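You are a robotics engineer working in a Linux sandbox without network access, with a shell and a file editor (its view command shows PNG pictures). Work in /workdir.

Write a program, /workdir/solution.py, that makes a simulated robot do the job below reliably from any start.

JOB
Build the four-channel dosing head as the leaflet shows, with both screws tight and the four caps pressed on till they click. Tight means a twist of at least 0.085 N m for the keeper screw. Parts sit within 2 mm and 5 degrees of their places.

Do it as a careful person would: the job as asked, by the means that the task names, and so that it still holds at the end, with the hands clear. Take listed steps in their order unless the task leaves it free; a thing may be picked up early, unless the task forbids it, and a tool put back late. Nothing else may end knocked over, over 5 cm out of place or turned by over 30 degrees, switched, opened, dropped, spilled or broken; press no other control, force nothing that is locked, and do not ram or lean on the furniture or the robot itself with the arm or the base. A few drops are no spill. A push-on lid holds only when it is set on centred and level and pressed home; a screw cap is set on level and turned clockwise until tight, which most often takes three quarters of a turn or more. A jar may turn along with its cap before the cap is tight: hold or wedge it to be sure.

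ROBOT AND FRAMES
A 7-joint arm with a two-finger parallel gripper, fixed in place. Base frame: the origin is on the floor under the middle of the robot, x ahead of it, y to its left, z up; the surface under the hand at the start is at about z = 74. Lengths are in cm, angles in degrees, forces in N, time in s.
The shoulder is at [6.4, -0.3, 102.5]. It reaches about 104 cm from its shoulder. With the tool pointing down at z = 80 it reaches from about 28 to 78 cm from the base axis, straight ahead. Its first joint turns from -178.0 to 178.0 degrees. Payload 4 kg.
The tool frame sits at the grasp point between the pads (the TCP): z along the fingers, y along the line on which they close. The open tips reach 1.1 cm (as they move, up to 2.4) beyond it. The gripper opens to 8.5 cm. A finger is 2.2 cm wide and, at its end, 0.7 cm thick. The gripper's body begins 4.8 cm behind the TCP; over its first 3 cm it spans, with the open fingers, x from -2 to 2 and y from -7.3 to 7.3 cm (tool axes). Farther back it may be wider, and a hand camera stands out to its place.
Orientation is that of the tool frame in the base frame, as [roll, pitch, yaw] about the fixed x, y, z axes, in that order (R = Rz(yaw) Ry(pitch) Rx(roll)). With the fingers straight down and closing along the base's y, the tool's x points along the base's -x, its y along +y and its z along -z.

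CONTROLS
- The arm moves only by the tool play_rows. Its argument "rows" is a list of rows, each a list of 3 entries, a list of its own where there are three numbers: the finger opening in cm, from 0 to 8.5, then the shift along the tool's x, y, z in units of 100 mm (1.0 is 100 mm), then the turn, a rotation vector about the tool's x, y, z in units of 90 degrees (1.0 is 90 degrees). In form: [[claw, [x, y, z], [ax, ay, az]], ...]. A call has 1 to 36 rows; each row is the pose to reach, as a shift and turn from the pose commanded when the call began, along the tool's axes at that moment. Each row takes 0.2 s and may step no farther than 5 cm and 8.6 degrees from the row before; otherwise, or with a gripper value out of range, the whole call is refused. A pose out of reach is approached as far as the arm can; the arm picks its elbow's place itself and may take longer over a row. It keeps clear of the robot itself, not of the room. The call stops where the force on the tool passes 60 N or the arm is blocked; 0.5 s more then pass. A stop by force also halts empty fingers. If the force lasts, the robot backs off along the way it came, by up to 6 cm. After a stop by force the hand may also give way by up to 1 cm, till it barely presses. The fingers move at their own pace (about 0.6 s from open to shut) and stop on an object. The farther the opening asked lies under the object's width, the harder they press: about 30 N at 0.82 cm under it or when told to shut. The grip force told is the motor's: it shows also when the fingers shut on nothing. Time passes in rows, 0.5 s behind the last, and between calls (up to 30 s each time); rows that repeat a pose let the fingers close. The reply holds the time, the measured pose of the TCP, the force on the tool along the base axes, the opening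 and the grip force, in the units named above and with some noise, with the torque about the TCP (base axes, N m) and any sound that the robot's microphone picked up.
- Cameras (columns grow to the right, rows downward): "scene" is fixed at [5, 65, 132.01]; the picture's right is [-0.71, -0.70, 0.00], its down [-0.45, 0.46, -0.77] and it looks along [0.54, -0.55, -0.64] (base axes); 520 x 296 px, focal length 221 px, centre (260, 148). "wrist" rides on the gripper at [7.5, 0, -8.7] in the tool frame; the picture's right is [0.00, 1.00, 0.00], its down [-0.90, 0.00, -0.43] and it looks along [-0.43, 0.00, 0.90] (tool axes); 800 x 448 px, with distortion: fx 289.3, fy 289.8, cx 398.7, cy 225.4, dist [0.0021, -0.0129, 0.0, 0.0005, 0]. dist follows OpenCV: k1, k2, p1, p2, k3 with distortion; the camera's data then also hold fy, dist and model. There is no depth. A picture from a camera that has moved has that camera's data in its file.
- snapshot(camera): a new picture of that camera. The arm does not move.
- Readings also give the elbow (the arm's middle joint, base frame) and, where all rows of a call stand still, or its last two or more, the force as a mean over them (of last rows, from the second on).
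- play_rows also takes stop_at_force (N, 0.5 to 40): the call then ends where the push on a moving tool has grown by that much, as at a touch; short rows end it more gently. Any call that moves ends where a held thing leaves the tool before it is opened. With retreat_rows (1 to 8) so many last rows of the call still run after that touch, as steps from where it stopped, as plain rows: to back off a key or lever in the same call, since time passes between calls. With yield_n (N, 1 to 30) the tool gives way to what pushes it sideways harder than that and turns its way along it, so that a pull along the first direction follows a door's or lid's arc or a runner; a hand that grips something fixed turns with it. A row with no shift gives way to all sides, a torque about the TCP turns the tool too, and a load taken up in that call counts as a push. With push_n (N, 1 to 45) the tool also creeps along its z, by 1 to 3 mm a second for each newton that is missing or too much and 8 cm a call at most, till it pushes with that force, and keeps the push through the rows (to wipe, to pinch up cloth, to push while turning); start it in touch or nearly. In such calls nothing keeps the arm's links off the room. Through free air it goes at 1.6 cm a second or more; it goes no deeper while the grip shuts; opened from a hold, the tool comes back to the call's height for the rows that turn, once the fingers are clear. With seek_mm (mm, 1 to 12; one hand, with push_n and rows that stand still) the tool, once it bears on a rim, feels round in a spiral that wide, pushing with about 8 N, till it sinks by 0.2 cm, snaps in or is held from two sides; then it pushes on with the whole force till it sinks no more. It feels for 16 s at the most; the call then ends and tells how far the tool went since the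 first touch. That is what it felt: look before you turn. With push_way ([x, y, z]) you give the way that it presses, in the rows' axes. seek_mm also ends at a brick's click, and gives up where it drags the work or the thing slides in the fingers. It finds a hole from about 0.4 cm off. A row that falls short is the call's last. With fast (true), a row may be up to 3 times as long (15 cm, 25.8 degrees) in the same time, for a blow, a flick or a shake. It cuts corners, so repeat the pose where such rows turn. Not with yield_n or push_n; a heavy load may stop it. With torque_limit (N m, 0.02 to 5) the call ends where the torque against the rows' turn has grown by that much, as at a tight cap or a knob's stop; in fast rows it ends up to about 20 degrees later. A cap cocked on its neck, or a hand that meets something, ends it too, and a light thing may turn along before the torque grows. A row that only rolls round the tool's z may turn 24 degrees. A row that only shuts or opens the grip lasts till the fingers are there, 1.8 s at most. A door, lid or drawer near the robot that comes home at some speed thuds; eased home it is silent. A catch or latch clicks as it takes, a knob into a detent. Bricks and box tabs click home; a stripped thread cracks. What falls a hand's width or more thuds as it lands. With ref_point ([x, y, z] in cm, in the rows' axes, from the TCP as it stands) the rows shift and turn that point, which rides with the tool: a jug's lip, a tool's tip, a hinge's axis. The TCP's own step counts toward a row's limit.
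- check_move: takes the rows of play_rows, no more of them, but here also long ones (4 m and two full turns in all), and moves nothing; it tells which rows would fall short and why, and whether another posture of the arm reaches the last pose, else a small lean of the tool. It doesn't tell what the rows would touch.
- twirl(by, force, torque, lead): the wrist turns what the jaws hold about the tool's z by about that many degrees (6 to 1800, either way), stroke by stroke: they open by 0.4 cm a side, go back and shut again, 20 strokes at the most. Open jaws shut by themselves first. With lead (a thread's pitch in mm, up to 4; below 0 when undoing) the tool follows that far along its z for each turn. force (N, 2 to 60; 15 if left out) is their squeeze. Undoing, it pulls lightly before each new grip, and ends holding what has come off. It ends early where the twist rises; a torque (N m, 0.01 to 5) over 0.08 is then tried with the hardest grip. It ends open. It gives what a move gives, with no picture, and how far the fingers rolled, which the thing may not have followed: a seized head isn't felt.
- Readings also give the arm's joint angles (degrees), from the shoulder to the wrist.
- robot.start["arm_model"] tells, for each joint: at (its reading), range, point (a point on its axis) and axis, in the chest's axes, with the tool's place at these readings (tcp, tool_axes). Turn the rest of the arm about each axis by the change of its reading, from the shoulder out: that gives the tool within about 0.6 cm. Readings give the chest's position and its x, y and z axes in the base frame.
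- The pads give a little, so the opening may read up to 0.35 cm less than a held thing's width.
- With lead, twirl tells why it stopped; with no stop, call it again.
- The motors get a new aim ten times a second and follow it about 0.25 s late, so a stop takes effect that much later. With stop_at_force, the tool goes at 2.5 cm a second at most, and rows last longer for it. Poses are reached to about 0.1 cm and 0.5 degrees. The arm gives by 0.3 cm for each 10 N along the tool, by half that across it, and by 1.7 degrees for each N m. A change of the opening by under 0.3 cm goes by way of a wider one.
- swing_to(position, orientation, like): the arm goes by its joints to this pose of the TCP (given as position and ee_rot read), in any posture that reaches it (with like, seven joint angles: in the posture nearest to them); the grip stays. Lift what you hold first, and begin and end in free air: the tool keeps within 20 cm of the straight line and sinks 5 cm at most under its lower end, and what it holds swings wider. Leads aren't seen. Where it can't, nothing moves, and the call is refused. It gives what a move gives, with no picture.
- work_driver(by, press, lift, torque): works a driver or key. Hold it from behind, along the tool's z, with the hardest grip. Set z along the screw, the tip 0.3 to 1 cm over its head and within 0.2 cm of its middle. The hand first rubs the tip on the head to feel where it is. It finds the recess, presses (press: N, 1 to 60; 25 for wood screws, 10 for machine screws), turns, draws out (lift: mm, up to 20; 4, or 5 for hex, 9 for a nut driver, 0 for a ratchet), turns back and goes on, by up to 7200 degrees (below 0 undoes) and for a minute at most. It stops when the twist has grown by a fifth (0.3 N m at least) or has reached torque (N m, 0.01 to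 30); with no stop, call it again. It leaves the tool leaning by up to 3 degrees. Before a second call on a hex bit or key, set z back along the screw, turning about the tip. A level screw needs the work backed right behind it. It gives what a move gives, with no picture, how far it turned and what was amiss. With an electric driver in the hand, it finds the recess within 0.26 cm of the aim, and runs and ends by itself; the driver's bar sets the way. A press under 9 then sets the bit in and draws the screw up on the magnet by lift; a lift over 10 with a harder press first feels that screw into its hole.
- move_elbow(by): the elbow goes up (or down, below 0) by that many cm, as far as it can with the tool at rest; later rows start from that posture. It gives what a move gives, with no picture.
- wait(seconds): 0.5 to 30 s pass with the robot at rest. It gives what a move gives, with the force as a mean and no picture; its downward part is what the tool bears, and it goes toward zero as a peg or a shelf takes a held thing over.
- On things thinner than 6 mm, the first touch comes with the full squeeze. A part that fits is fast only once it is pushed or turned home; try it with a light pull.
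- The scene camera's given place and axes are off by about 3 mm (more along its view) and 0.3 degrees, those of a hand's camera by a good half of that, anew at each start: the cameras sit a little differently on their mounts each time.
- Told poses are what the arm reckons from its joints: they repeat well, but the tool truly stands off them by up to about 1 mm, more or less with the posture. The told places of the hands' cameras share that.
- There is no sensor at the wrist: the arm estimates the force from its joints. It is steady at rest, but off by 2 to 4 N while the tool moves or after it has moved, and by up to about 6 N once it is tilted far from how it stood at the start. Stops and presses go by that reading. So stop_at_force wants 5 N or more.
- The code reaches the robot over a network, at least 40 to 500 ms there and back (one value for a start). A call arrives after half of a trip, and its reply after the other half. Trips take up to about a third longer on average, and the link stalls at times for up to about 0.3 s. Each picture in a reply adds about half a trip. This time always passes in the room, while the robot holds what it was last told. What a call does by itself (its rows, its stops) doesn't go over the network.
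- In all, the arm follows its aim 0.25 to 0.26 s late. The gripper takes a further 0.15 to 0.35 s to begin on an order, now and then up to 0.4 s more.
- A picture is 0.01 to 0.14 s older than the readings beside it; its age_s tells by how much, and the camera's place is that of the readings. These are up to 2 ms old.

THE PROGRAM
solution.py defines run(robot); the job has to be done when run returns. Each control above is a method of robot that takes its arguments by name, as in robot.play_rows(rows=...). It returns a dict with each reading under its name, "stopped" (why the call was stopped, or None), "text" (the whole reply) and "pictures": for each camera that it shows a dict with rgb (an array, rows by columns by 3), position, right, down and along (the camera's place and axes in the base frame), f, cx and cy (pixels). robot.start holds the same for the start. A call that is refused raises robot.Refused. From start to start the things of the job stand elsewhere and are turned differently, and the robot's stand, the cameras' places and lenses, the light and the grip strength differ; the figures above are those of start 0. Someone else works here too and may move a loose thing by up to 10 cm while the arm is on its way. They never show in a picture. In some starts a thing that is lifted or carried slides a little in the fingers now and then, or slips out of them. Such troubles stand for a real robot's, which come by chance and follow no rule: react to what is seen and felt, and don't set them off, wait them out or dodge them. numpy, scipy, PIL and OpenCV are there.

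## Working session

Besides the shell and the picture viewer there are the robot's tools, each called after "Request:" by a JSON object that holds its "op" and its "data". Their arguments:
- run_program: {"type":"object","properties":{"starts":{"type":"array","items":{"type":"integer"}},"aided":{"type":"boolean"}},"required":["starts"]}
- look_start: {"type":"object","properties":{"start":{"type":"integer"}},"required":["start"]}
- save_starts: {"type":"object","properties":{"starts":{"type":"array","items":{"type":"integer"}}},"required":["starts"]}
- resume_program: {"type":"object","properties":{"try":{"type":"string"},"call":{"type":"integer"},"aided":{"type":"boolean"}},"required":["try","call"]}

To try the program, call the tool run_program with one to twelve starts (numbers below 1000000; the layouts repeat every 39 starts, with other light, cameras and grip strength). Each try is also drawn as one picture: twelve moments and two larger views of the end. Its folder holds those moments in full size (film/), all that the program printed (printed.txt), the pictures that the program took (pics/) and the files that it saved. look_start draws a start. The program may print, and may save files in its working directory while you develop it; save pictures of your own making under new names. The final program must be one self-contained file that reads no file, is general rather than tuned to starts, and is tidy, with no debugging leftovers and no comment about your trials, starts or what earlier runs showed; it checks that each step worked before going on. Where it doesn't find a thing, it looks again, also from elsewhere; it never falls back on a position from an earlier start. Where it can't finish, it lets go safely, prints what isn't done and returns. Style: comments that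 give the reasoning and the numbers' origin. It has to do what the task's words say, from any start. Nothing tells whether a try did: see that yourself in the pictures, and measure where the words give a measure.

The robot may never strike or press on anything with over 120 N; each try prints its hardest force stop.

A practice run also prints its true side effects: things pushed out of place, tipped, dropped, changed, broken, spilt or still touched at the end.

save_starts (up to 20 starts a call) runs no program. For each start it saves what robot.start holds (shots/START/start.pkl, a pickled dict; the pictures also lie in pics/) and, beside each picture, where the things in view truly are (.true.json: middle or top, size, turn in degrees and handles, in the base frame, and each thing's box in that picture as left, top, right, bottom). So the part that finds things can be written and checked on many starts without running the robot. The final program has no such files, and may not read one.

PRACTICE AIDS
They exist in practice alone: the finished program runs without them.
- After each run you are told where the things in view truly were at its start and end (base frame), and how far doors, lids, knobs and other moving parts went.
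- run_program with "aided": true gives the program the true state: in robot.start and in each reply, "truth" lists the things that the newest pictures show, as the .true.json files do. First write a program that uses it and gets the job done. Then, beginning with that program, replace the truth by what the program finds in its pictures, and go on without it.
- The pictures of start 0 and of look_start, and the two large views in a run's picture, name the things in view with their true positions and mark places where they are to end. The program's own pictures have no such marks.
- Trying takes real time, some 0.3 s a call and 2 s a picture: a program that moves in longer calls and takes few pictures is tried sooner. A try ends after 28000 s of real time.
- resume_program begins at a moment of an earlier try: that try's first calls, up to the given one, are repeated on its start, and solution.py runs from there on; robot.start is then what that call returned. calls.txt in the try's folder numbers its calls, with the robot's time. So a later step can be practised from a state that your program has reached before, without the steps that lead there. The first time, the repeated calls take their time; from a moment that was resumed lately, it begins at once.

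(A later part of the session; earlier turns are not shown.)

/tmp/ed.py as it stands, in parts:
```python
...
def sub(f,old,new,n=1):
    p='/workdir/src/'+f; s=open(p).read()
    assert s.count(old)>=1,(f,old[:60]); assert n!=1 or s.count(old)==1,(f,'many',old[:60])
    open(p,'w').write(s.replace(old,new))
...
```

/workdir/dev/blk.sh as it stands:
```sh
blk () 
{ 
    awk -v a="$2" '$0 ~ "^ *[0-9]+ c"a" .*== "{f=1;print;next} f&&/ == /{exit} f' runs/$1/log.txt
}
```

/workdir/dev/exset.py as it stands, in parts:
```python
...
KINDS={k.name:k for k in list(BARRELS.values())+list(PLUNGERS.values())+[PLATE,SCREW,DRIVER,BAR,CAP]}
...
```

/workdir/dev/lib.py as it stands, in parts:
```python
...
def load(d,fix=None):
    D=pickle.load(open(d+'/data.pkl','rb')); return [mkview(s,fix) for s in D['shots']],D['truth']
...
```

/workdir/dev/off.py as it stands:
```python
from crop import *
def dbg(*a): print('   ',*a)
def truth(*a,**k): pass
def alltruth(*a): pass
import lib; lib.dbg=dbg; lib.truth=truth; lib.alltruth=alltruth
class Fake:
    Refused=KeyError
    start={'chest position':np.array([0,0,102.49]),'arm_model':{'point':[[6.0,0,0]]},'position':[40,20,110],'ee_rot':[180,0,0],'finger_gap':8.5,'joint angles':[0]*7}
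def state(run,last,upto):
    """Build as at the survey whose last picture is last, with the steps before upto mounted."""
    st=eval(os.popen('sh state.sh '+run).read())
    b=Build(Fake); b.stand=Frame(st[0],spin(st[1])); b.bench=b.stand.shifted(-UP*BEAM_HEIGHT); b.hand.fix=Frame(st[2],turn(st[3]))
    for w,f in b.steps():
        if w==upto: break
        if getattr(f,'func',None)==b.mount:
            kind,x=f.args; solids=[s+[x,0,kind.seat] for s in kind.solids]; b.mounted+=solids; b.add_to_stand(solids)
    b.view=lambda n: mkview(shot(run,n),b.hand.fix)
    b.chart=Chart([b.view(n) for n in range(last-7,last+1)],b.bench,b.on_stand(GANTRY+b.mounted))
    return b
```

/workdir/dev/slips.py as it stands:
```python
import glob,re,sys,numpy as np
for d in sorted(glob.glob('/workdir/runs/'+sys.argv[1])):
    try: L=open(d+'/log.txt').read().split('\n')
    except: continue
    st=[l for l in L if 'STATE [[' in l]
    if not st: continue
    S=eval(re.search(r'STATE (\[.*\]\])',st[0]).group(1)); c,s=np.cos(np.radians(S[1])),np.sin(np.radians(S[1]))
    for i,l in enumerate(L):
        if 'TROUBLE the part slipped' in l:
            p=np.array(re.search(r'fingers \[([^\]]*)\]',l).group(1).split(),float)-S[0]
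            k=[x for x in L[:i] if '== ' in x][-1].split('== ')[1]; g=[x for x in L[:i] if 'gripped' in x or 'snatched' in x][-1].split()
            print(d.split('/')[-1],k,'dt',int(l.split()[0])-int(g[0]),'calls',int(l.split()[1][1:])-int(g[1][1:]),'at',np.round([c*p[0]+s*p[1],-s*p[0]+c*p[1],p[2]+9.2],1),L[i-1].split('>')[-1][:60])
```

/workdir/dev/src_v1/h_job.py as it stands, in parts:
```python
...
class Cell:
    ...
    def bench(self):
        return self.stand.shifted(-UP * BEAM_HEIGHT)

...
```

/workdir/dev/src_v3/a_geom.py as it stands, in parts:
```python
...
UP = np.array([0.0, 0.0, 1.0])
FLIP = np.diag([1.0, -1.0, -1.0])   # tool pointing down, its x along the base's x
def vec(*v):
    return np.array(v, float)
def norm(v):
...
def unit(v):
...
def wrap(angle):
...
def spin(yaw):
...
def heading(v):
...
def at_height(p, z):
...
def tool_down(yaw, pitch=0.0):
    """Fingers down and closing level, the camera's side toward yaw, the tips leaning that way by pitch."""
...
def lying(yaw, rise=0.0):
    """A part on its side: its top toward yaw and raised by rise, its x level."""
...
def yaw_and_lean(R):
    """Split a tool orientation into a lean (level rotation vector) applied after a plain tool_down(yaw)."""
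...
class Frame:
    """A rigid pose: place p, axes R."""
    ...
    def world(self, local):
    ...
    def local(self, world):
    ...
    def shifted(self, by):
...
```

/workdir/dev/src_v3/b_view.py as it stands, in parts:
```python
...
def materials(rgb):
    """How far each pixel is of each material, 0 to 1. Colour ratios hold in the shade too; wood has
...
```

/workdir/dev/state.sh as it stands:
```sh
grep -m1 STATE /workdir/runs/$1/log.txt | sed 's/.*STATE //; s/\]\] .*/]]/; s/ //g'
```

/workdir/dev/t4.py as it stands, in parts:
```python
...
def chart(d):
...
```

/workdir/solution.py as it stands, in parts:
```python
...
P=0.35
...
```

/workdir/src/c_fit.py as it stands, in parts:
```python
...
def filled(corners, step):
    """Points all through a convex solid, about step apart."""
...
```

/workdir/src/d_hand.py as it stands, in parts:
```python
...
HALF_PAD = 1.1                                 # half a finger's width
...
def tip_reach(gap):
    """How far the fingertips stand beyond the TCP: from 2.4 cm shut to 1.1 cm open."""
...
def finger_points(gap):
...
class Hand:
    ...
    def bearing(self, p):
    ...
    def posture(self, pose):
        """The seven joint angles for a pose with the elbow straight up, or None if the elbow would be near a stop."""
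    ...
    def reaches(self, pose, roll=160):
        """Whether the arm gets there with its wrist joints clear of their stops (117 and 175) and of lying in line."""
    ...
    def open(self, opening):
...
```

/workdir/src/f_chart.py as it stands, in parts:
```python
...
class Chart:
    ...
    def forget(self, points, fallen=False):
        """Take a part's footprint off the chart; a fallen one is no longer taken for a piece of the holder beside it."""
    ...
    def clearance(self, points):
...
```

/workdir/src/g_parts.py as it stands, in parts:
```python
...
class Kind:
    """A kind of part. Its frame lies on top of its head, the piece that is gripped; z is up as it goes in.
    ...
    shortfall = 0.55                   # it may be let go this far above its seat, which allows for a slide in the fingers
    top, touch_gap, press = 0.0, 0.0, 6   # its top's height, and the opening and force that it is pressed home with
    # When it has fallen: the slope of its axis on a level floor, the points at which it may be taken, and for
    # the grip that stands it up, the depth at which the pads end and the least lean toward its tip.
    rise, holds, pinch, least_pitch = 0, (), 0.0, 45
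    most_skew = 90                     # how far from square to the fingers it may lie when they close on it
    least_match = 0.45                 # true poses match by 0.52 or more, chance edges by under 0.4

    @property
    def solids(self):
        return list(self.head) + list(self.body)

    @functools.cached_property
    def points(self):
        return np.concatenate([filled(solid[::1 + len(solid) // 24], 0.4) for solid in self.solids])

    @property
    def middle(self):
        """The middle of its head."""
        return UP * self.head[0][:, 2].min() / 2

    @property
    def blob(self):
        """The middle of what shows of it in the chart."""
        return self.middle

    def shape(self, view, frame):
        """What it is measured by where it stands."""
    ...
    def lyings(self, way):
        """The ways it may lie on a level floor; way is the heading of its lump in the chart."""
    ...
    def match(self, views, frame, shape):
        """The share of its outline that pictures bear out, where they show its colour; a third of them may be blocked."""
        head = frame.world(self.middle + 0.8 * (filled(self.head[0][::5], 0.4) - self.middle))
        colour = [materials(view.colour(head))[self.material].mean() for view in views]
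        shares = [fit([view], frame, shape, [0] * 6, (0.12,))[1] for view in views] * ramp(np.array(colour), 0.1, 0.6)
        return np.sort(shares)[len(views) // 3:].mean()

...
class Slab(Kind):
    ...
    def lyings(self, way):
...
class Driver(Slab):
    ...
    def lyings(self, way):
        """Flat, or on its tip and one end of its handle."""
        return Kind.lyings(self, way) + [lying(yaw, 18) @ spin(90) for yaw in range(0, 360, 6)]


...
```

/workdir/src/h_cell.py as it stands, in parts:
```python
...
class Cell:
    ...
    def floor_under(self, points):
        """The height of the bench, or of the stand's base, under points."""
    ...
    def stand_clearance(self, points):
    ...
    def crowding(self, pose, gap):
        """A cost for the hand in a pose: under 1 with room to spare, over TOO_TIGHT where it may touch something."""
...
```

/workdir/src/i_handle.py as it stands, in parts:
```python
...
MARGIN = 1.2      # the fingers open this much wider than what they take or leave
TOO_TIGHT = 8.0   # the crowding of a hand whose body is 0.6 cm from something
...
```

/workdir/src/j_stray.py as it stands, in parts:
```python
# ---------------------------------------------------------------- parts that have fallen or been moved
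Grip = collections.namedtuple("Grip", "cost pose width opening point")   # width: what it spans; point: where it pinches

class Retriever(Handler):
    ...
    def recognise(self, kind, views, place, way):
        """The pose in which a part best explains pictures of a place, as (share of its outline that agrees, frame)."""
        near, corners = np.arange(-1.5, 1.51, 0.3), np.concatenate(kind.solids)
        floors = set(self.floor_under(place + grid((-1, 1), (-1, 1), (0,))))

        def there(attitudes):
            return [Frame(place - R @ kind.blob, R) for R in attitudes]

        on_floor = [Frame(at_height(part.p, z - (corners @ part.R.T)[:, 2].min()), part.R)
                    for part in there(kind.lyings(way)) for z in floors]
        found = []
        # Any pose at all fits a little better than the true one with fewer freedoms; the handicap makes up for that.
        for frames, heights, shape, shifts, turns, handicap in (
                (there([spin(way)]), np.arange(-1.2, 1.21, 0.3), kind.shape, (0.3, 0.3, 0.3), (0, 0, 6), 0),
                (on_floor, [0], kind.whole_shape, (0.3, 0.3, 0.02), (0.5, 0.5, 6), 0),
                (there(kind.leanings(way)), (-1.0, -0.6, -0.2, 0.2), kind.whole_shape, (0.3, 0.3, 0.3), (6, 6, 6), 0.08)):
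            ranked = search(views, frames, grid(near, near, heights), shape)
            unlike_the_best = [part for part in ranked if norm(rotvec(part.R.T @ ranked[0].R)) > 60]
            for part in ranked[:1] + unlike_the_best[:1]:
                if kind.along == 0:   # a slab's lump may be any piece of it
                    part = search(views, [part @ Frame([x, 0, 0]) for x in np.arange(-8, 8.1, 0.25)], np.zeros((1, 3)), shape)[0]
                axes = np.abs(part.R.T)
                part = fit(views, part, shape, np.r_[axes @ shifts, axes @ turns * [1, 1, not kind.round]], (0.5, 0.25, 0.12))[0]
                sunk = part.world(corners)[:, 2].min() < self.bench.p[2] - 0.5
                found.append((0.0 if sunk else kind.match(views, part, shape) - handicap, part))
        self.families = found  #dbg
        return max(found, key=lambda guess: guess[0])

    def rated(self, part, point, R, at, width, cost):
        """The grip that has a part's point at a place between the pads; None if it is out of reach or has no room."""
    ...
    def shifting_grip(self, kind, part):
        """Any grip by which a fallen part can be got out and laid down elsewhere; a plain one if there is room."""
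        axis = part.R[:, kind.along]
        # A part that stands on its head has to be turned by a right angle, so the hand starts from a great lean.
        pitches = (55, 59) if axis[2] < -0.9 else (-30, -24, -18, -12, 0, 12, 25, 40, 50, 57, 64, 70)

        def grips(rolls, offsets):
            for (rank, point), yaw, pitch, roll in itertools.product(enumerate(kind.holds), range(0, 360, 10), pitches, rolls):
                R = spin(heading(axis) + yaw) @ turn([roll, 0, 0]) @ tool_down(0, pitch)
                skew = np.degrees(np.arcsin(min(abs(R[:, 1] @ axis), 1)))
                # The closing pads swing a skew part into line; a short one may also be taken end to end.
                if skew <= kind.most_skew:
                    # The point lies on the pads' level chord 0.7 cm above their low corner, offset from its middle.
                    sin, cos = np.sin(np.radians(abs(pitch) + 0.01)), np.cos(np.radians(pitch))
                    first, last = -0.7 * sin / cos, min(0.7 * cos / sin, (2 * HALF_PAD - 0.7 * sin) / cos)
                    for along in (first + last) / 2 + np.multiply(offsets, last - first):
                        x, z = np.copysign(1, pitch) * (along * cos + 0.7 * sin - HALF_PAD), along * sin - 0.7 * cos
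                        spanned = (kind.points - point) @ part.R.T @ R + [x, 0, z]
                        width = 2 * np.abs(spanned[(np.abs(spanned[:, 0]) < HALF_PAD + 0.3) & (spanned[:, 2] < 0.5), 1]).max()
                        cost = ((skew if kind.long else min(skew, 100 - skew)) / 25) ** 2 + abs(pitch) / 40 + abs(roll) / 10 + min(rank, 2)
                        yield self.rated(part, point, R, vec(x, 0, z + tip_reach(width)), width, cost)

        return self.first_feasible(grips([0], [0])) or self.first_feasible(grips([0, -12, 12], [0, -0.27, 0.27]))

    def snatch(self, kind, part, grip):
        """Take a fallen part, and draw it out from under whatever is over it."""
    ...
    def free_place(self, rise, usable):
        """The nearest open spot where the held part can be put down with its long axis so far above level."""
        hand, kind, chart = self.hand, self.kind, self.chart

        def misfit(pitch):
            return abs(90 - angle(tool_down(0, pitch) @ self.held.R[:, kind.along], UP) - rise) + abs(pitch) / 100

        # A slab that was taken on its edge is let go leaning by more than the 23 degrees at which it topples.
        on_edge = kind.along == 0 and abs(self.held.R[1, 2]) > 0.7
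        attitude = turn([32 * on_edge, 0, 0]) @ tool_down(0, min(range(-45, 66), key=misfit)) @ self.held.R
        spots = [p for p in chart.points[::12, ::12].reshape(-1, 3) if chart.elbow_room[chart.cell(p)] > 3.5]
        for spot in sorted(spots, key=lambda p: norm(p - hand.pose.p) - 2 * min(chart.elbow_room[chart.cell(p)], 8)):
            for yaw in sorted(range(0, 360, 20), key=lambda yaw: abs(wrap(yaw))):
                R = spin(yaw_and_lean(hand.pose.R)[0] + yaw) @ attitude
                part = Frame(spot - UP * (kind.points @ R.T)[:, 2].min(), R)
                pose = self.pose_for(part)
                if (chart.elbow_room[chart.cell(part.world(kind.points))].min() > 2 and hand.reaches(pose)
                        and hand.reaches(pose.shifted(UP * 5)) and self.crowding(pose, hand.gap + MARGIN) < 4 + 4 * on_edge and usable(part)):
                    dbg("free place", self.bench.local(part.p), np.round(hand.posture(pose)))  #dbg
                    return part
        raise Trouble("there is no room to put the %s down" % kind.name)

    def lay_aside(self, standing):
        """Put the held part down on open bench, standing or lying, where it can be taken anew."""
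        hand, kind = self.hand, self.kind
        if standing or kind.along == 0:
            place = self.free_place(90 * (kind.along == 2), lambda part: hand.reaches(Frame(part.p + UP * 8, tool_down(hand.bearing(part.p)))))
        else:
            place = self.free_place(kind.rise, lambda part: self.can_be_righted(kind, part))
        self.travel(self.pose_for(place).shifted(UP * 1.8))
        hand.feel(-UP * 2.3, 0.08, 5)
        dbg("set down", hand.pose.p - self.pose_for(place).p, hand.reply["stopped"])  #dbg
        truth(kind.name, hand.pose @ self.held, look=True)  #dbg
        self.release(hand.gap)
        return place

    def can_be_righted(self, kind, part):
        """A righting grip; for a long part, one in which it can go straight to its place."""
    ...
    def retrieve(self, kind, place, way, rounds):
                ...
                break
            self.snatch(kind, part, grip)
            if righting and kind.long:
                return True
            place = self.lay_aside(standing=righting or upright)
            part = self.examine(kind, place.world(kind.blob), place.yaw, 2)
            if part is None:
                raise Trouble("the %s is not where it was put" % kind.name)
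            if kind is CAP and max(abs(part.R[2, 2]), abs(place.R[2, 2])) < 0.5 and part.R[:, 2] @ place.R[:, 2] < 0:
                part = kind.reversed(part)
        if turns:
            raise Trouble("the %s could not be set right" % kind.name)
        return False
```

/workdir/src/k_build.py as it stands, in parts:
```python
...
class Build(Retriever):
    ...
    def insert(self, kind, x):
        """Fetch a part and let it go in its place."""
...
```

```bash
cd /workdir; cp -r src dev/src_v4; cat /tmp/ed.py; cat > /tmp/e1.py <<'E'
import sys; sys.path.insert(0,'/tmp')
from ed import *
g='/workdir/src/g_parts.py'; j='/workdir/src/j_stray.py'
sub(g,'''    @property
    def blob(self):
        """The middle of what shows''','''    @functools.cached_property
    def core(self):
        """Points well inside its head."""
        return self.middle + 0.8 * (filled(self.head[0][::5], 0.4) - self.middle)

    @property
    def blob(self):
        """The middle of what shows''')
sub(g,'''        head = frame.world(self.middle + 0.8 * (filled(self.head[0][::5], 0.4) - self.middle))
        colour = [materials(view.colour(head))[self.material].mean() for view in views]''','''        colour = [materials(view.colour(frame.world(self.core)))[self.material].mean() for view in views]''')
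sub(g,'''        """Flat, or on its tip and one end of its handle."""
        return Kind.lyings(self, way) + [lying(yaw, 18) @ spin(90) for yaw in range(0, 360, 6)]''','''        """Flat, on its tip and one end of its handle, or upside down on its handle."""
        return (Kind.lyings(self, way) + [lying(yaw, 18) @ spin(90) for yaw in range(0, 360, 6)]
                + [spin(yaw) @ FLIP for yaw in range(0, 180, 6)])''')
sub(j,'''                found.append((0.0 if sunk else kind.match(views, part, shape) - handicap, part))''','''                mounted = np.mean(self.stand_clearance(part.world(kind.core)) < 0) > 0.5   # that is another part
                found.append((0.0 if sunk or mounted else kind.match(views, part, shape) - handicap, part))''')
sub(j,'''        # A part that stands on its head has to be turned by a right angle, so the hand starts from a great lean.
        pitches = (55, 59) if axis[2] < -0.9 else (-30, -24, -18, -12, 0, 12, 25, 40, 50, 57, 64, 70)
''','''        pitches = (-30, -24, -18, -12, 0, 12, 25, 40, 50, 57, 64, 70)
''')
sub(j,'''                        width = 2 * np.abs(spanned[(np.abs(spanned[:, 0]) < HALF_PAD + 0.3) & (spanned[:, 2] < 0.5), 1]).max()
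                        cost = ((skew if kind.long else min(skew, 100 - skew)) / 25) ** 2 + abs(pitch) / 40 + abs(roll) / 10 + min(rank, 2)
                        yield self.rated(part, point, R, vec(x, 0, z + tip_reach(width)), width, cost)
''','''                        width = 2 * np.abs(spanned[(np.abs(spanned[:, 0]) < HALF_PAD + 0.3) & (spanned[:, 2] < 0.5), 1]).max()
                        cost = ((skew if kind.long else min(skew, 100 - skew)) / 25) ** 2 + abs(pitch) / 40 + abs(roll) / 10 + min(rank, 2)
                        # A part that stands on its head has to be tipped over by a change of the hand's lean.
                        cost += (axis[2] < -0.9) * max(90 - max(pitch - LEANS[0], LEANS[-1] - pitch), 0) / 8
                        if not ((spanned[:, 2] < -6.0) & (np.abs(spanned[:, 0] - 3) < 8)).any():   # the palm and the camera
                            yield self.rated(part, point, R, vec(x, 0, z + tip_reach(width)), width, cost)
''')
sub(j,'''min(range(-45, 66), key=misfit)''','''min(LEANS, key=misfit)''')
sub(j,'''Grip = collections''','''LEANS = range(-45, 66)   # how far the hand can lean near the bench: toward its camera's side till that would touch
Grip = collections''')
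sub(j,'''            place = self.free_place(kind.rise, lambda part: self.can_be_righted(kind, part))''','''            place = self.free_place(kind.rise, lambda part: self.can_be_righted(kind, self.laid_flat(kind, part)))''')
sub(j,'''    def lay_aside(self, standing):''','''    def laid_flat(self, kind, part):
        """How a part comes to lie that is let go on its side."""
        R = lying(heading(part.R[:, 2]), kind.rise)
        return Frame(at_height(part.p, self.floor_under(part.p) - (kind.points @ R.T)[:, 2].min()), R)

    def lay_aside(self, standing):''')
sub(j,'''max(abs(part.R[2, 2]), abs(place.R[2, 2])) < 0.5''','''max(abs(part.R[2, 2]), abs(place.R[2, 2])) < 0.7''')
E
python /tmp/e1.py; cat dev/exrun.py; cat dev/t21.py; head -30 dev/crop.py
```

```text
import re
def sub(f,old,new,n=1):
    p='/workdir/src/'+f; s=open(p).read()
    assert s.count(old)>=1,(f,old[:60]); assert n!=1 or s.count(old)==1,(f,'many',old[:60])
    open(p,'w').write(s.replace(old,new))
def between(f,a,b,new):
    p='/workdir/src/'+f; s=open(p).read()
    assert s.count(a)==1,(f,a,s.count(a)); i=s.index(a); j=s.index(b,i+1) if b else len(s)
    open(p,'w').write(s[:i]+new+s[j:])
from exset import *
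import multiprocessing as mp
D=pickle.load(open('exset.pkl','rb'))
def one(i):
    e=D[i]; b,views=build(e); k=KINDS[e['kind']]; t=e['truth']
    way=(t['yaw']+2 if t else 0) if not k.round else 0
    t0=time.time(); a,p=b.recognise(k,views,e['place'],way); dt=time.time()-t0
    s='%3d %s %-8s old %.2f fam %s'%(i,e['run'][2:].replace('_start',':'),e['kind'].split()[-1],e['old'],' '.join('%.2f'%f[0] for f in b.families))
    if e['real']:
        c=p.world([0,0,MID[e['kind'].split()[-1]]]); err=np.array(t['centre'])-c
        s+=' err %s tilt %d/%.0f'%(err.round(1),t['tilt'],angle(p.R[:,2],UP))+' BAD'*int(norm(err)>.35)+' LOW'*int(a<.55)
    else: s+=' FALSE'+' HIGH'*int(a>.45)
    return s+' %.0fs'%dt
if __name__=='__main__':
    I=eval(sys.argv[1])
    with mp.Pool(2) as P:
        for s in P.imap(one,I): print(s,flush=True)
from exset import *
D=pickle.load(open('exset.pkl','rb'))
for i,last,upto in ((127,23,'barrel 1'),(201,23,'barrel 1'),(13,36,'barrel 2'),(137,125,'screw 1'),(35,214,'drive bar'),(54,326,'cap 2'),(88,55,'screw 1')):
    e=D[i]; b=state(e['run'],last,upto); _,views=build(e); kind=KINDS[e['kind']]; t=e['truth']
    part=kind.settled(views,b.recognise(kind,views,e['place'],t['yaw'] if not kind.round else 0)[1]); b.chart.forget(part.world(kind.points),True)
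    print(i,kind.name,b.bench.local(part.p))
    def ff(grips):
        G=sorted(filter(None,grips),key=lambda g:g.cost); print('  n',len(G))
        for g in G[:3]:
            y,l=yaw_and_lean(g.pose.R); print('  ',round(g.cost,1),round(wrap(y-b.stand.yaw)),round(norm(l)),round(g.width,1),round(g.opening,1),g.point,'skew',round(np.degrees(np.arcsin(abs(g.pose.R[:,1]@part.R[:,kind.along])))),round(b.crowding(g.pose,g.opening),1),b.way_in(g))
    b.first_feasible=ff; t0=time.time(); b.shifting_grip(kind,part); print('  %.1fs'%(time.time()-t0))
from lib import *
def shot(run,n):
    d=glob.glob('/workdir/runs/%s'%run)[0]
    s=[json.loads(l) for l in open(d+'/shots.jsonl')][n-1]
    f=sorted(glob.glob(d+'/pics/*_wrist.png'),key=lambda f:int(os.path.basename(f).split('_')[0]))[n][:-4]; pic=json.load(open(f+'.json')); pic['rgb']=cv2.imread(f+'.png')[:,:,::-1]
    s['pic']=pic; return s
if __name__=='__main__':
    ims=[]; full='full' in sys.argv
    for a in sys.argv[1:]:
        if ':' not in a: continue
        run,ns=a.split(':')
        for n in ns.split(','):
            im=bgr(balanced(shot(run,int(n))['pic']['rgb'].astype(np.float32)))
            ims.append(im if full else cv2.resize(im[150:330,340:460],None,fx=2.5,fy=2.5,interpolation=cv2.INTER_CUBIC))
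    cv2.imwrite('/workdir/v/a.png',tile(ims,2 if full else 5))Traceback (most recent call last):
  File "/tmp/e1.py", line 4, in <module>
    sub(g,'''    @property
    ~~~^^^^^^^^^^^^^^^^^^^
        def blob(self):
        ^^^^^^^^^^^^^^^
    ...<6 lines>...
        def blob(self):
        ^^^^^^^^^^^^^^^
            """The middle of what shows''')
            ^^^^^^^^^^^^^^^^^^^^^^^^^^^^^^^
  File "/tmp/ed.py", line 3, in sub
    p='/workdir/src/'+f; s=open(p).read()
                           ~~~~^^^
FileNotFoundError: [Errno 2] No such file or directory: '/workdir/src//workdir/src/g_parts.py'
```

```bash
cd /workdir; sed -i "s#^g='/workdir/src/g_parts.py'; j='/workdir/src/j_stray.py'#g='g_parts.py'; j='j_stray.py'#" /tmp/e1.py; python /tmp/e1.py && cat > /tmp/e2.py <<'E'
import sys; sys.path.insert(0,'/tmp')
from ed import *
j='j_stray.py'
sub(j,'''    def laid_flat(self, kind, part):''','''    def tightness(self, kind, part):
        """The crowding of the plainest grip on a part, were it lying on the floor."""
        yaw = heading(part.R[:, kind.along])
        places = [at_height(p, self.floor_under(p) + 0.1 + tip_reach(kind.width)) for p in part.world(kind.holds)]
        return min(self.crowding(Frame(p, tool_down(yaw + turned)), kind.width + MARGIN) for p in places for turned in (0, 180))

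    def best_push(self, kind, part):
        """A way to shove a part toward more room with the shut fingertips, as (first pose, shift, way in), or None."""
        points, now = part.world(kind.points), self.tightness(kind, part)
        shifts = []
        for way in map(flat, heading(part.R[:, kind.along]) + np.arange(0, 360, 22.5)):
            for length in (1.5, 3, 4.5, 6, 8, 10, 12, 15):
                if self.clearance(points + UP * 0.4 + way * length).min() < -0.1:
                    break
                then = self.tightness(kind, part.shifted(way * length))
                if then < now - 1 or length > 2:
                    shifts.append((np.log(then + 1) + length / 20, way * length))
        self.shifts = now, sorted(shifts, key=lambda option: option[0])  #dbg
        attitudes = [tool_down(yaw, pitch) for pitch in (0, 15, -15, 30, -30, 45, 60, 72) for yaw in range(0, 360, 15)]
        for _, shift in sorted(shifts, key=lambda option: option[0]):
            for point, R in itertools.product(part.world(kind.holds), attitudes):
                way, fingers = unit(shift), finger_points(0.0) @ R.T
                tips = fingers[fingers[:, 2] < fingers[:, 2].min() + 1.2]
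                touched = points[np.abs((points - point) @ np.cross(way, UP)) < 1.2]
                behind = ((point - touched) @ way).max() + ((tips - tips.mean(0)) @ way).max() + 0.3
                p = point - way * behind - tips.mean(0)
                floor = self.floor_under(np.concatenate([p + tips + shift * f for f in (0, 0.5, 1)])).max()
                start = Frame(at_height(p, floor + 0.15 - tips[:, 2].min()), R)
                if (floor < touched[:, 2].max() - 0.5 and self.hand.reaches(start) and self.hand.reaches(start.shifted(shift))
                        and all(self.crowding(start.shifted(shift * f), 0) < TOO_TIGHT for f in np.linspace(0, 1, 2 + int(norm(shift) / 1.5)))):
                    way_in, room = self.way_in(Grip(0, start, 0, 0, point))
                    if room > 0.1:
                        return start, shift, way_in
        return None

    def laid_flat(self, kind, part):''')
E
python /tmp/e2.py; python dev/mk.py >/dev/null; cd dev; cat lib.py | head -20; cat > t23.py <<'E'
from exset import *
cases=[('025_start1',177,'plunger 3','yellow plunger',[38.98,47.66,76.45],[-0.77,0.64,0.07]),
('025_start37',161,'plunger 2','yellow plunger',[51.2,-7.25,76.53],[0.01,1,0.07]),
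('025_start5',86,'barrel 3','yellow barrel',[47.35,33.47,76.61],[0.18,-0.98,0.05]),
('025_start5',74,'barrel 3','yellow barrel',[49.21,39.9,76.61],[0.64,-0.77,0.05]),
('025_start38',23,'barrel 1','blue barrel',[27.75,44.33,75.02],[-0.67,0.74,0.05])]
for run,last,upto,kn,p,ax in cases:
    b=state(run,last,upto); kind=KINDS[kn]; part=Frame(p,lying(heading(ax),kind.rise)); b.chart.forget(part.world(kind.points),True)
    print(run,kn,b.bench.local(part.p).round(1),round(wrap(heading(ax)-b.stand.yaw)),'bearing',round(wrap(b.hand.bearing(part.p)-b.stand.yaw)),'radius',round(norm((part.p-b.hand.shoulder)[:2])))
    t0=time.time(); r=b.best_push(kind,part); now,S=b.shifts
    print('  now',round(now,1),[(round(c,1),(s@b.stand.R)[:2].round(1).tolist()) for c,s in S[:5]],len(S))
    if r:
        y,l=yaw_and_lean(r[0].R); print('  push',b.bench.local(r[0].world([0,0,2.4])).round(1),(r[1]@b.stand.R).round(1),'yaw',round(wrap(y-b.stand.yaw)),'lean',round(norm(l)),'then',round(b.tightness(kind,part.shifted(r[1])),1))
    print('  %.1fs'%(time.time()-t0))
E
python t23.py
```

```text
import sys,pickle,json,glob,time,os
for f in sorted(glob.glob('/workdir/src/*.py')): exec(compile(open(f).read(),f,'exec'))
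np.set_printoptions(precision=2,suppress=True,linewidth=200)
def hpose(h): return Frame(h['position'],Rotation.from_euler('xyz',h['ee_rot'],degrees=True).as_matrix())
def mkview(s,fix=None):
    v=View(s['pic'],fix); v.hand=hpose(s['hand']); v.gap=s['hand']['finger_gap']
    v.hide([v.hand.world(c) for c in hand_solids(v.gap)]); return v
def load(d,fix=None):
    D=pickle.load(open(d+'/data.pkl','rb')); return [mkview(s,fix) for s in D['shots']],D['truth']
def bgr(a): return np.ascontiguousarray(np.clip(a,0,255).astype(np.uint8)[:,:,::-1])
def tile(ims,n):
    H=max(i.shape[0] for i in ims); W=max(i.shape[1] for i in ims)
    ims=[np.pad(i,((0,H-i.shape[0]),(0,W-i.shape[1]),(0,0))) for i in ims]+[np.zeros((H,W,3),np.uint8)]*(-len(ims)%n)
    return np.vstack([np.hstack(ims[i:i+n]) for i in range(0,len(ims),n)])
def T(truth,name): return [t for t in truth if name in t['name']]
DIRS=sorted(glob.glob('/workdir/runs/017_*'),key=lambda d:int(d.split('start')[1]))
025_start1 yellow plunger [-1.   2.8  2.4] -175 bearing 100 radius 58
  now 61.8 [(np.float64(0.4), [2.4, 7.6]), (np.float64(0.4), [-0.7, 8.0]), (np.float64(0.4), [-3.7, 7.1]), (np.float64(0.5), [6.4, 7.7]), (np.float64(0.5), [3.0, 9.6])] 86
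  push [6.9 3.  2. ] [-3.  -0.3  0. ] yaw 90 lean 15 then 66.3
  14.1s
025_start37 yellow plunger [-2.8  2.7  2.5] 179 bearing 81 radius 46
  now 77.8 [(np.float64(0.4), [0.1, 8.0]), (np.float64(0.4), [-3.0, 7.4]), (np.float64(0.4), [3.1, 7.4]), (np.float64(0.5), [3.9, 9.2]), (np.float64(0.5), [0.1, 10.0])] 93
  push [5.2 2.  2.3] [-10.    0.1   0. ] yaw 90 lean 30 then 1.8
  6.7s
025_start5 yellow barrel [ 4.8 -1.5  2.6] -35 bearing 84 radius 53
  now 75.1 [(np.float64(0.5), [-1.4, 7.9]), (np.float64(0.5), [5.7, 8.2]), (np.float64(0.5), [2.1, 9.8]), (np.float64(0.5), [-1.8, 9.8]), (np.float64(0.5), [-5.4, 8.4])] 81
  17.2s
025_start5 yellow barrel [1.6 4.4 2.6] -5 bearing 88 radius 59
  now 67.1 [(np.float64(0.3), [2.8, 5.3]), (np.float64(0.3), [0.6, 6.0]), (np.float64(0.3), [-1.8, 5.7]), (np.float64(0.4), [6.2, 5.1]), (np.float64(0.4), [3.7, 7.1])] 99
  push [3.2 2.8 2. ] [-8.8  4.7  0. ] yaw 90 lean 15 then 0.0
  2.8s
025_start38 blue barrel [-6.8 -7.5  1. ] 177 bearing 109 radius 49
  now 67.7 [(np.float64(0.8), [-15.0, 0.7]), (np.float64(1.7), [-12.0, 0.6]), (np.float64(1.9), [-10.0, 0.5]), (np.float64(2.0), [-8.0, 0.4]), (np.float64(3.0), [-6.0, 0.3])] 16
  push [ 2.7 -7.8  0.1] [-15.    0.7   0. ] yaw -120 lean 0 then 0.0
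  0.1s
```

```bash
cd /workdir; python dev/slips.py '0*' | cut -c1-170 | tail -30; python - <<'E'
import pickle,glob
s=pickle.load(open(sorted(glob.glob('/workdir/shots/*/start.pkl'))[0],'rb'))
print(s['arm_model']['range'])
E
```

```text
025_start36 mount cap 1.5 dt 8 calls 3 at [ 1.5  0.1 18.9] 1694 c642 p177 DROP cap [ 1.55  0.08 18.88]
025_start36 mount cap 4.5 dt 5 calls 3 at [ 3.7  8.4 15.6] 1889 c717 p199 DROP cap [ 3.73  8.43 15.55]
025_start37 mount yellow barrel -1.5 dt 7 calls 3 at [-11.1   5.2  21.4]  156 c61  p19  DROP yellow barrel [-11.14   5.23  21.42]
025_start37 mount blue barrel 4.5 dt 8 calls 3 at [ 4.5  0.1 20.1]  492 c176 p43  DROP blue barrel [ 4.48  0.05 20.12]
025_start37 mount keeper plate 0 dt 7 calls 3 at [-9.4 -3.2 20.9]  726 c251 p63  DROP keeper plate [-9.38 -3.18 20.95]
025_start37 mount screw 6.9 dt 5 calls 3 at [23.8  7.8 20.8] 1039 c362 p97  DROP screw [23.76  7.76 20.77]
025_start37 driver dt 9 calls 5 at [21.  -0.  17.1] 1178 c418 p115 DROP hex driver [20.97 -0.01 17.11]
025_start37 mount yellow plunger -1.5 dt 6 calls 3 at [-1.5  0.1 20.5] 1545 c556 p153 DROP yellow plunger [-1.47  0.1  20.54]
025_start37 mount yellow plunger 1.5 dt 6 calls 3 at [ 1.4 -0.2 20.6] 2142 c745 p220 DROP yellow plunger [ 1.41 -0.17 20.61]
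025_start37 mount blue plunger 4.5 dt 6 calls 3 at [ 8.3  2.1 20.3] 2447 c853 p267 DROP blue plunger [ 8.32  2.11 20.27]
025_start37 mount cap 4.5 dt 5 calls 3 at [ 4.9 -9.4 14.9] 2801 c985 p303 DROP cap [ 4.91 -9.39 14.93]
025_start38 mount blue barrel -4.5 dt 8 calls 3 at [-4.1 -0.6 20. ]  100 c41  p15  DROP blue barrel [-4.08 -0.59 19.99]
025_start38 mount keeper plate 0 dt 5 calls 3 at [-22.    0.9  20. ]  917 c324 p106 DROP keeper plate [-21.95   0.93  20.03]
025_start38 mount screw -6.9 dt 7 calls 3 at [-6.9 -0.1 15.9] 1101 c394 p131 DROP screw [-6.93 -0.06 15.86]
025_start38 driver dt 9 calls 5 at [15.  -0.  17.2] 1475 c530 p169 DROP hex driver [15.01 -0.02 17.17]
025_start38 mount yellow plunger -1.5 dt 7 calls 3 at [ 6.8  4.2 19.4] 1904 c666 p228 DROP yellow plunger [ 6.85  4.25 19.39]
025_start38 mount yellow plunger 1.5 dt 7 calls 3 at [ 1.4 -0.  20.5] 2124 c742 p248 DROP yellow plunger [ 1.42 -0.02 20.53]
025_start38 mount cap 1.5 dt 8 calls 3 at [ 1.6 -0.  19. ] 2532 c901 p296 DROP cap [ 1.55 -0.02 18.96]
025_start38 mount cap 4.5 dt 4 calls 3 at [ 26.7 -12.2  21.3] 2652 c953 p313 DROP cap [ 26.71 -12.18  21.3 ]
025_start5 mount yellow barrel -1.5 dt 9 calls 3 at [-0.6 -0.6 20.2]  165 c63  p19  DROP yellow barrel [-0.6  -0.62 20.16]
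025_start5 mount yellow barrel 1.5 dt 9 calls 3 at [-0.9  1.6 22.7]  669 c228 p66  DROP yellow barrel [-0.94  1.58 22.73]
025_start5 mount yellow barrel 1.5 dt 8 calls 5 at [-4.5  6.8 12.2]  play_rows stopped in row 4: the held thing left the tool; t
025_start5 mount blue barrel 4.5 dt 7 calls 3 at [ 4.5  0.  20. ] 1103 c376 p127 DROP blue barrel [ 4.46  0.02 20.02]
025_start5 mount screw 6.9 dt 6 calls 3 at [22.6 15.  20.8] 1576 c545 p168 DROP screw [22.64 15.04 20.84]
025_start5 driver dt 9 calls 5 at [15.  -0.  17.1] 1842 c641 p196 DROP hex driver [15.01 -0.01 17.06]
025_start5 mount blue plunger -4.5 dt 8 calls 3 at [-3.7 -0.6 20.8] 4596 c1473 p338 DROP blue plunger [-3.68 -0.62 20.8 ]
025_start5 mount yellow plunger -1.5 dt 9 calls 3 at [-1.5 -0.  20.6] 4703 c1512 p352 DROP yellow plunger [-1.5  -0.01 20.58]
025_start5 mount blue plunger 4.5 dt 7 calls 3 at [ 5.9  1.3 20.3] 4917 c1585 p372 DROP blue plunger [ 5.86  1.32 20.27]
025_start5 mount drive bar 0 dt 5 calls 3 at [ 0.7 -6.  16.7] 5136 c1658 p392 DROP drive bar [ 0.66 -6.   16.68]
025_start5 mount cap -4.5 dt 8 calls 3 at [-4.6 -0.  18.9] 5326 c1730 p417 DROP cap [-4.64 -0.01 18.87]
[[-175.0, 175.0], [-126.0, 126.0], [-175.0, 175.0], [2.0, 145.0], [-175.0, 175.0], [-117.0, 117.0], [-175.0, 175.0]]
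```

```bash
cd /workdir; python dev/slips.py '0*' | grep -v DROP | cut -c1-110 | grep -v '^02[45]' | tail -32; ls runs | cut -d_ -f1 | uniq -c | tail -9
```

```text
023_start10 mount drive bar 0 dt 7 calls 3 at [-0.2 -7.7 18.5]  play_rows stopped in row 14: the held thing le
023_start15 mount keeper plate 0 dt 7 calls 3 at [-24.7 -10.6  21.1]  play_rows heard: thud / stopped in row 1
023_start15 driver dt 615 calls 73 at [-6.8 -0.3 24.2]  work_driver heard: thud / stopped: the held thing left
023_start19 mount yellow barrel -1.5 dt 4 calls 2 at [-19.9  11.6  15.4]  play_rows stopped in row 8: the held
023_start7 mount yellow barrel -1.5 dt 12 calls 5 at [-5.3  2.1 21.4]  play_rows heard: thud / stopped in row 
023_start7 driver dt 629 calls 78 at [-0.3 11.7 29.7]  play_rows heard: thud / stopped in row 29: the held thi
     12 017
      2 018
      8 019
      4 020
      1 021
      1 022
     10 023
      8 024
      8 025
```

```bash
cd /workdir/dev; cat > t24.py <<'E'
from exset import *
import multiprocessing as mp
def job(a):
    run,last,upto,kn=a
    b=state(run,last,upto); kind=KINDS[kn]; rng=np.random.default_rng(0); b.hand.opening=8.5
    corners=np.concatenate(kind.solids); out=[]; plain=b.hand.reaches
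    def wide(pose,roll=160):
        q=b.hand.posture(pose)
        return plain(pose,roll) or q is not None and abs(q[4])>135 and 20<q[5]<108 and abs(wrap(q[6]-180))<roll
    for n in range(14):
        while 1:
            p=b.bench.world([rng.uniform(-10,10),rng.uniform(-5.5,5.5),0]); R=lying(rng.uniform(0,360) if n%2 else b.bench.yaw+rng.choice([0,180])+rng.normal(0,15),kind.rise)
            part=Frame(at_height(p,b.floor_under(p)-(corners@R.T)[:,2].min()),R); P=part.world(kind.points)
            if (b.floor_under(P)>75).mean()>.8 and b.clearance(P+UP*.15).min()>.0: break
        s='%s %s %4d '%(kn[-7:],b.bench.local(part.p)[:2].round(1),wrap(heading(part.R[:,2])-b.bench.yaw))
        for b.hand.reaches in (plain,wide):
            g=b.shifting_grip(kind,part); r=None if g and g.cost<5 else b.best_push(kind,part)
            s+=' | %5s %s'%('%.1f'%g.cost if g else '-','push %.0f>%.0f'%(b.shifts[0],b.tightness(kind,part.shifted(r[1]))) if r else '')
        out.append(s)
    return run+' r %d\n'%norm((b.stand.p-b.hand.shoulder)[:2])+'\n'.join(out)
if __name__=='__main__':
    with mp.Pool(2) as P:
        for s in P.imap(job,[('025_start1',177,'plunger 3','yellow plunger'),('025_start37',161,'plunger 2','yellow plunger'),('025_start5',86,'barrel 3','yellow barrel'),('025_start37',161,'cap 3','cap')]): print(s,flush=True)
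E
time OMP_NUM_THREADS=1 OPENBLAS_NUM_THREADS=1 python t24.py
```

```text
025_start1 r 55
plunger [ 2.7 -2.5]    1  |     - push 80>86 |     - push 80>50
plunger [4.6 0.5]   21  |     -  |  13.7 push 81>75
plunger [ 0.8 -2.2]   15  |   8.0 push 68>64 |   8.0 push 68>38
plunger [3.  2.1] -174  |   7.8  |   7.8 
plunger [-7.3  2.4] -174  |     -  |     - 
plunger [-0.3  4.3]   21  |   6.6 push 67>0 |   6.6 push 67>0
plunger [-2.8  0.8] -157  |   9.5 push 68>78 |   9.5 push 68>78
plunger [-3.3 -3.8] -152  |   6.3 push 67>1 |   6.3 push 67>1
plunger [-6.  -4.5]   -7  |   2.7  |   2.7 
plunger [-4.   1.9]  116  |   7.5 push 68>33 |   4.0 
plunger [-0.  -0.8]  160  |     - push 75>71 |     - push 75>71
plunger [-0.1  0.3]  -32  |   9.2 push 70>72 |   9.2 push 70>72
plunger [-1.7  2.6]  160  |  12.2 push 68>82 |  12.2 push 68>82
plunger [ 8.6 -4.2]  -52  |   5.9 push 12>0 |   5.9 push 12>0
025_start37 r 43
plunger [ 2.7 -2.5]    1  |     - push 80>99 |     - push 80>99
plunger [4.6 0.5]   66  |   8.5 push 31>15 |   8.5 push 31>15
plunger [ 0.8 -2.2]   15  |  12.6  |  12.6 
plunger [2.9 1.3] -131  |   3.3  |   3.3 
plunger [4.4 0.3]   -9  |     -  |     - 
plunger [ 1.4 -2. ]  -56  |   7.8 push 67>44 |   7.8 push 67>44
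plunger [ 5.7 -2.9]    0  |     - push 65>79 |     - push 65>79
plunger [-1.   3.3]  172  |  15.8 push 60>23 |  15.8 push 60>23
plunger [ 1.6 -2.2]   -3  |     - push 88>69 |     - push 88>69
plunger [-1.5  1.3]   88  |   6.7 push 13>2 |   6.7 push 13>2
plunger [0.6 3.1]  174  |     - push 61>23 |     - push 61>23
plunger [4.7 2.3]   65  |   2.8  |   2.8 
plunger [-9.7  4. ]  173  |   1.7  |   1.7 
plunger [-4.7  0.4] -110  |   2.9  |   2.9 
Still running in the background as job /tmp/bash_jobs.1000/3b469035d7ac (pid 8884).
```

```bash
cd /workdir; kill -- -8884 2>/dev/null; . dev/blk.sh; blk 025_start5 629 | cut -c1-190 | grep -v '> play_rows' | head -48
```

```text
1815 c629 p193 == driver
1815 c629 p193 grip (0, 0, 0.0) 0.1936655055298529
1822 c631 p194 above 0.92 [52.87 12.95 85.07] [ 0.   0.  36.1] 
1824 c633 p195      TRUE-est [ 0.06  0.02 -0.04] top 85.1 tilt 1 vs 0.0 
1833 c636 p195 gripped 1.79 [ 0.02 -0.    0.2 ] [-0.7, 1.9, 2.6]
1838 c639 p196 inspected 0.94 [-0.17 -0.06 -0.17] [ 0.6 -1.3  0.1]
1838 c639 p196 inspected 1.0 [-0.17 -0.06 -0.17] [ 0.6 -1.4  0.1]
1842 c641 p196 DROP hex driver [15.01 -0.01 17.06]
1842 c641 p196 TROUBLE the part slipped out of the fingers [55.6  27.28 91.09] [31.8, 41.0, 6.0, 71.7, -4.3, 67.6, 19.2]
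1878 c659 p204 leads [([73.1, 6.7, 75.7], 1.0), ([75.6, 11.8, 88.5], 0.73)] 0
1878 c659 p204      ALL {((75.8, 3.5, 74.9), (74.0, 75.8), 43.0, 90)}
1910 c666 p207 examined 0.86 3 [72.3   7.42 74.9 ] [-0.68  0.73 -0.02] [0.   0.86 0.49 0.78 0.42]
1910 c666 p207      TRUE-est [-0.17  0.04 -0.09] top 75.8 tilt 90 vs 91.0 
1910 c666 p207 snatch 2.04 (-77.15849622248322, array([23.4 ,  5.33,  0.  ])) 6.08 [-0.  -0.  -1.1] [ 0.27 -1.19  2.74] [ -5.  74.   0.  35. -23.  80. -67.]
1936 c670 p207 snatched 6.27 [-1.7, 0.0, 6.9]
1941 c673 p208      TRUE-est [-0.76  2.02 -0.34] top 78.9 tilt 90 vs 91.2 BIG
1941 c673 p208 free place [ 43.  -10.    0.9] [-12.  68.   0.  49. -23.  75. -57.]
1950 c675 p208 set down [ 0.03 -0.01  0.3 ] stopped in row 24: the force on the tool changed by as much as was asked; the commanded pose now lies on the row's line, as far along as the tool 
1950 c676 p209      TRUE-est [-0.7   2.03 -0.32] top 75.9 tilt 89 vs 89.9 BIG
1978 c685 p212 examined 0.89 3 [67.9   0.27 74.94] [-0.68  0.74 -0.01] [0.   0.89 0.44 0.81 0.37]
1978 c685 p212      TRUE-est [ 0.14 -0.07 -0.08] top 75.8 tilt 90 vs 90.4 
1978 c685 p212 snatch 0.0 (-47.312409717752146, array([-42.19, -38.91,   0.  ])) 6.0 [-0. -0. -2.] [-1.71  1.86  1.62] [  23.   62.    0.   97.   95.   53. -155.]
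2005 c689 p212 touched [0.04 0.02 0.01]
2007 c690 p212 snatched 5.99 [-4.1, 1.1, 1.9]
2010 c693 p213      TRUE-est [-0.05  0.01 -0.08] top 77.5 tilt 90 vs 90.5 
2010 c693 p213 REGRIP
2010 c693 p213 yaw 255 0.0
2016 c695 p214 inspected 0.74 [-0.01 -0.08  0.16] [ 4.2  0.3 -0.5]
2016 c695 p214 inspected 0.71 [-0.01 -0.08  0.16] [ 4.2  0.4 -0.5]
2016 c695 p214      TRUE-est [-0.46 -0.05 -0.02] top 92.3 tilt 1 vs 3.9 BIG
2029 c700 p214 down 2.92 True 0
2039 c704 p214 down 2.95 True 0.27
2046 c707 p214 down 2.95 True -0.27
2054 c710 p214 down 2.94 True 0.54
2062 c713 p214 down 2.93 True -0.54
2071 c717 p214 down 2.95 True 0.0
2089 c718 p214 seek 2.92
2090 c719 p214 down 2.94 True
2100 c720 p214 seek 1.09
2101 c721 p214 down 1.06 True
2115 c726 p214 down 2.94 True 0
2126 c731 p214 down 2.94 True 0.27
2134 c734 p214 down 2.94 True -0.27
2142 c737 p214 down 2.94 True 0.54
2152 c741 p214 down 2.93 True -0.54
2159 c744 p214 down 2.93 True 0.0
2176 c745 p214 seek 2.89
2178 c746 p214 down 2.91 True
```

```bash
cd /workdir; grep -h -B3 'fell short' runs/02[45]_*/log.txt | cut -c1-250 | head -40
```

```text
1866 c674 p209 seek 1.54
1868 c675 p209 down 1.51 True
1871 c676 p209 free place [ 1.   14.    2.92] [  77.   79.    0.   50.   66.   79. -128.]
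1878 c677 p209 TROUBLE a move fell short: None [47.36 54.7  81.02] [91.6, 80.6, 41.2, 51.9, 27.3, 66.4, -113.0]
--
2087 c743 p216 seek 5.02
2089 c744 p216 down 5.02 True
2090 c745 p216 free place [ 1.   14.    2.92] [  77.   80.    0.   48.   66.   80. -128.]
2098 c746 p216 TROUBLE a move fell short: None [47.16 54.78 81.1 ] [82.0, 77.0, 13.5, 49.7, 54.2, 76.5, -122.9]
--
2644 c923 p285      TRUE-est [ 0.32 -0.21  0.71] top 98.1 tilt 10 vs 11.9 BIG
2644 c923 p285 free place [-11.   14.    1.5] [ 2. 51.  0. 80.  0. 49. 88.]
2648 c924 p285    > play_rows heard: pop, pop, thud / stopped in row 11: the force on the tool passed its limit at 71 N (the readings are from after the stop); the commanded pose is now the measured one
2648 c924 p285 TROUBLE a move fell short: stopped in row 11: the force on the tool passed its limit at 71 N (the readings are from after the stop); the commanded pose is now the measured one [61.23 -1.39 91.87] [-5.1, 39.2, -8.6, 74.5, 8.3, 66.8, 85.
```

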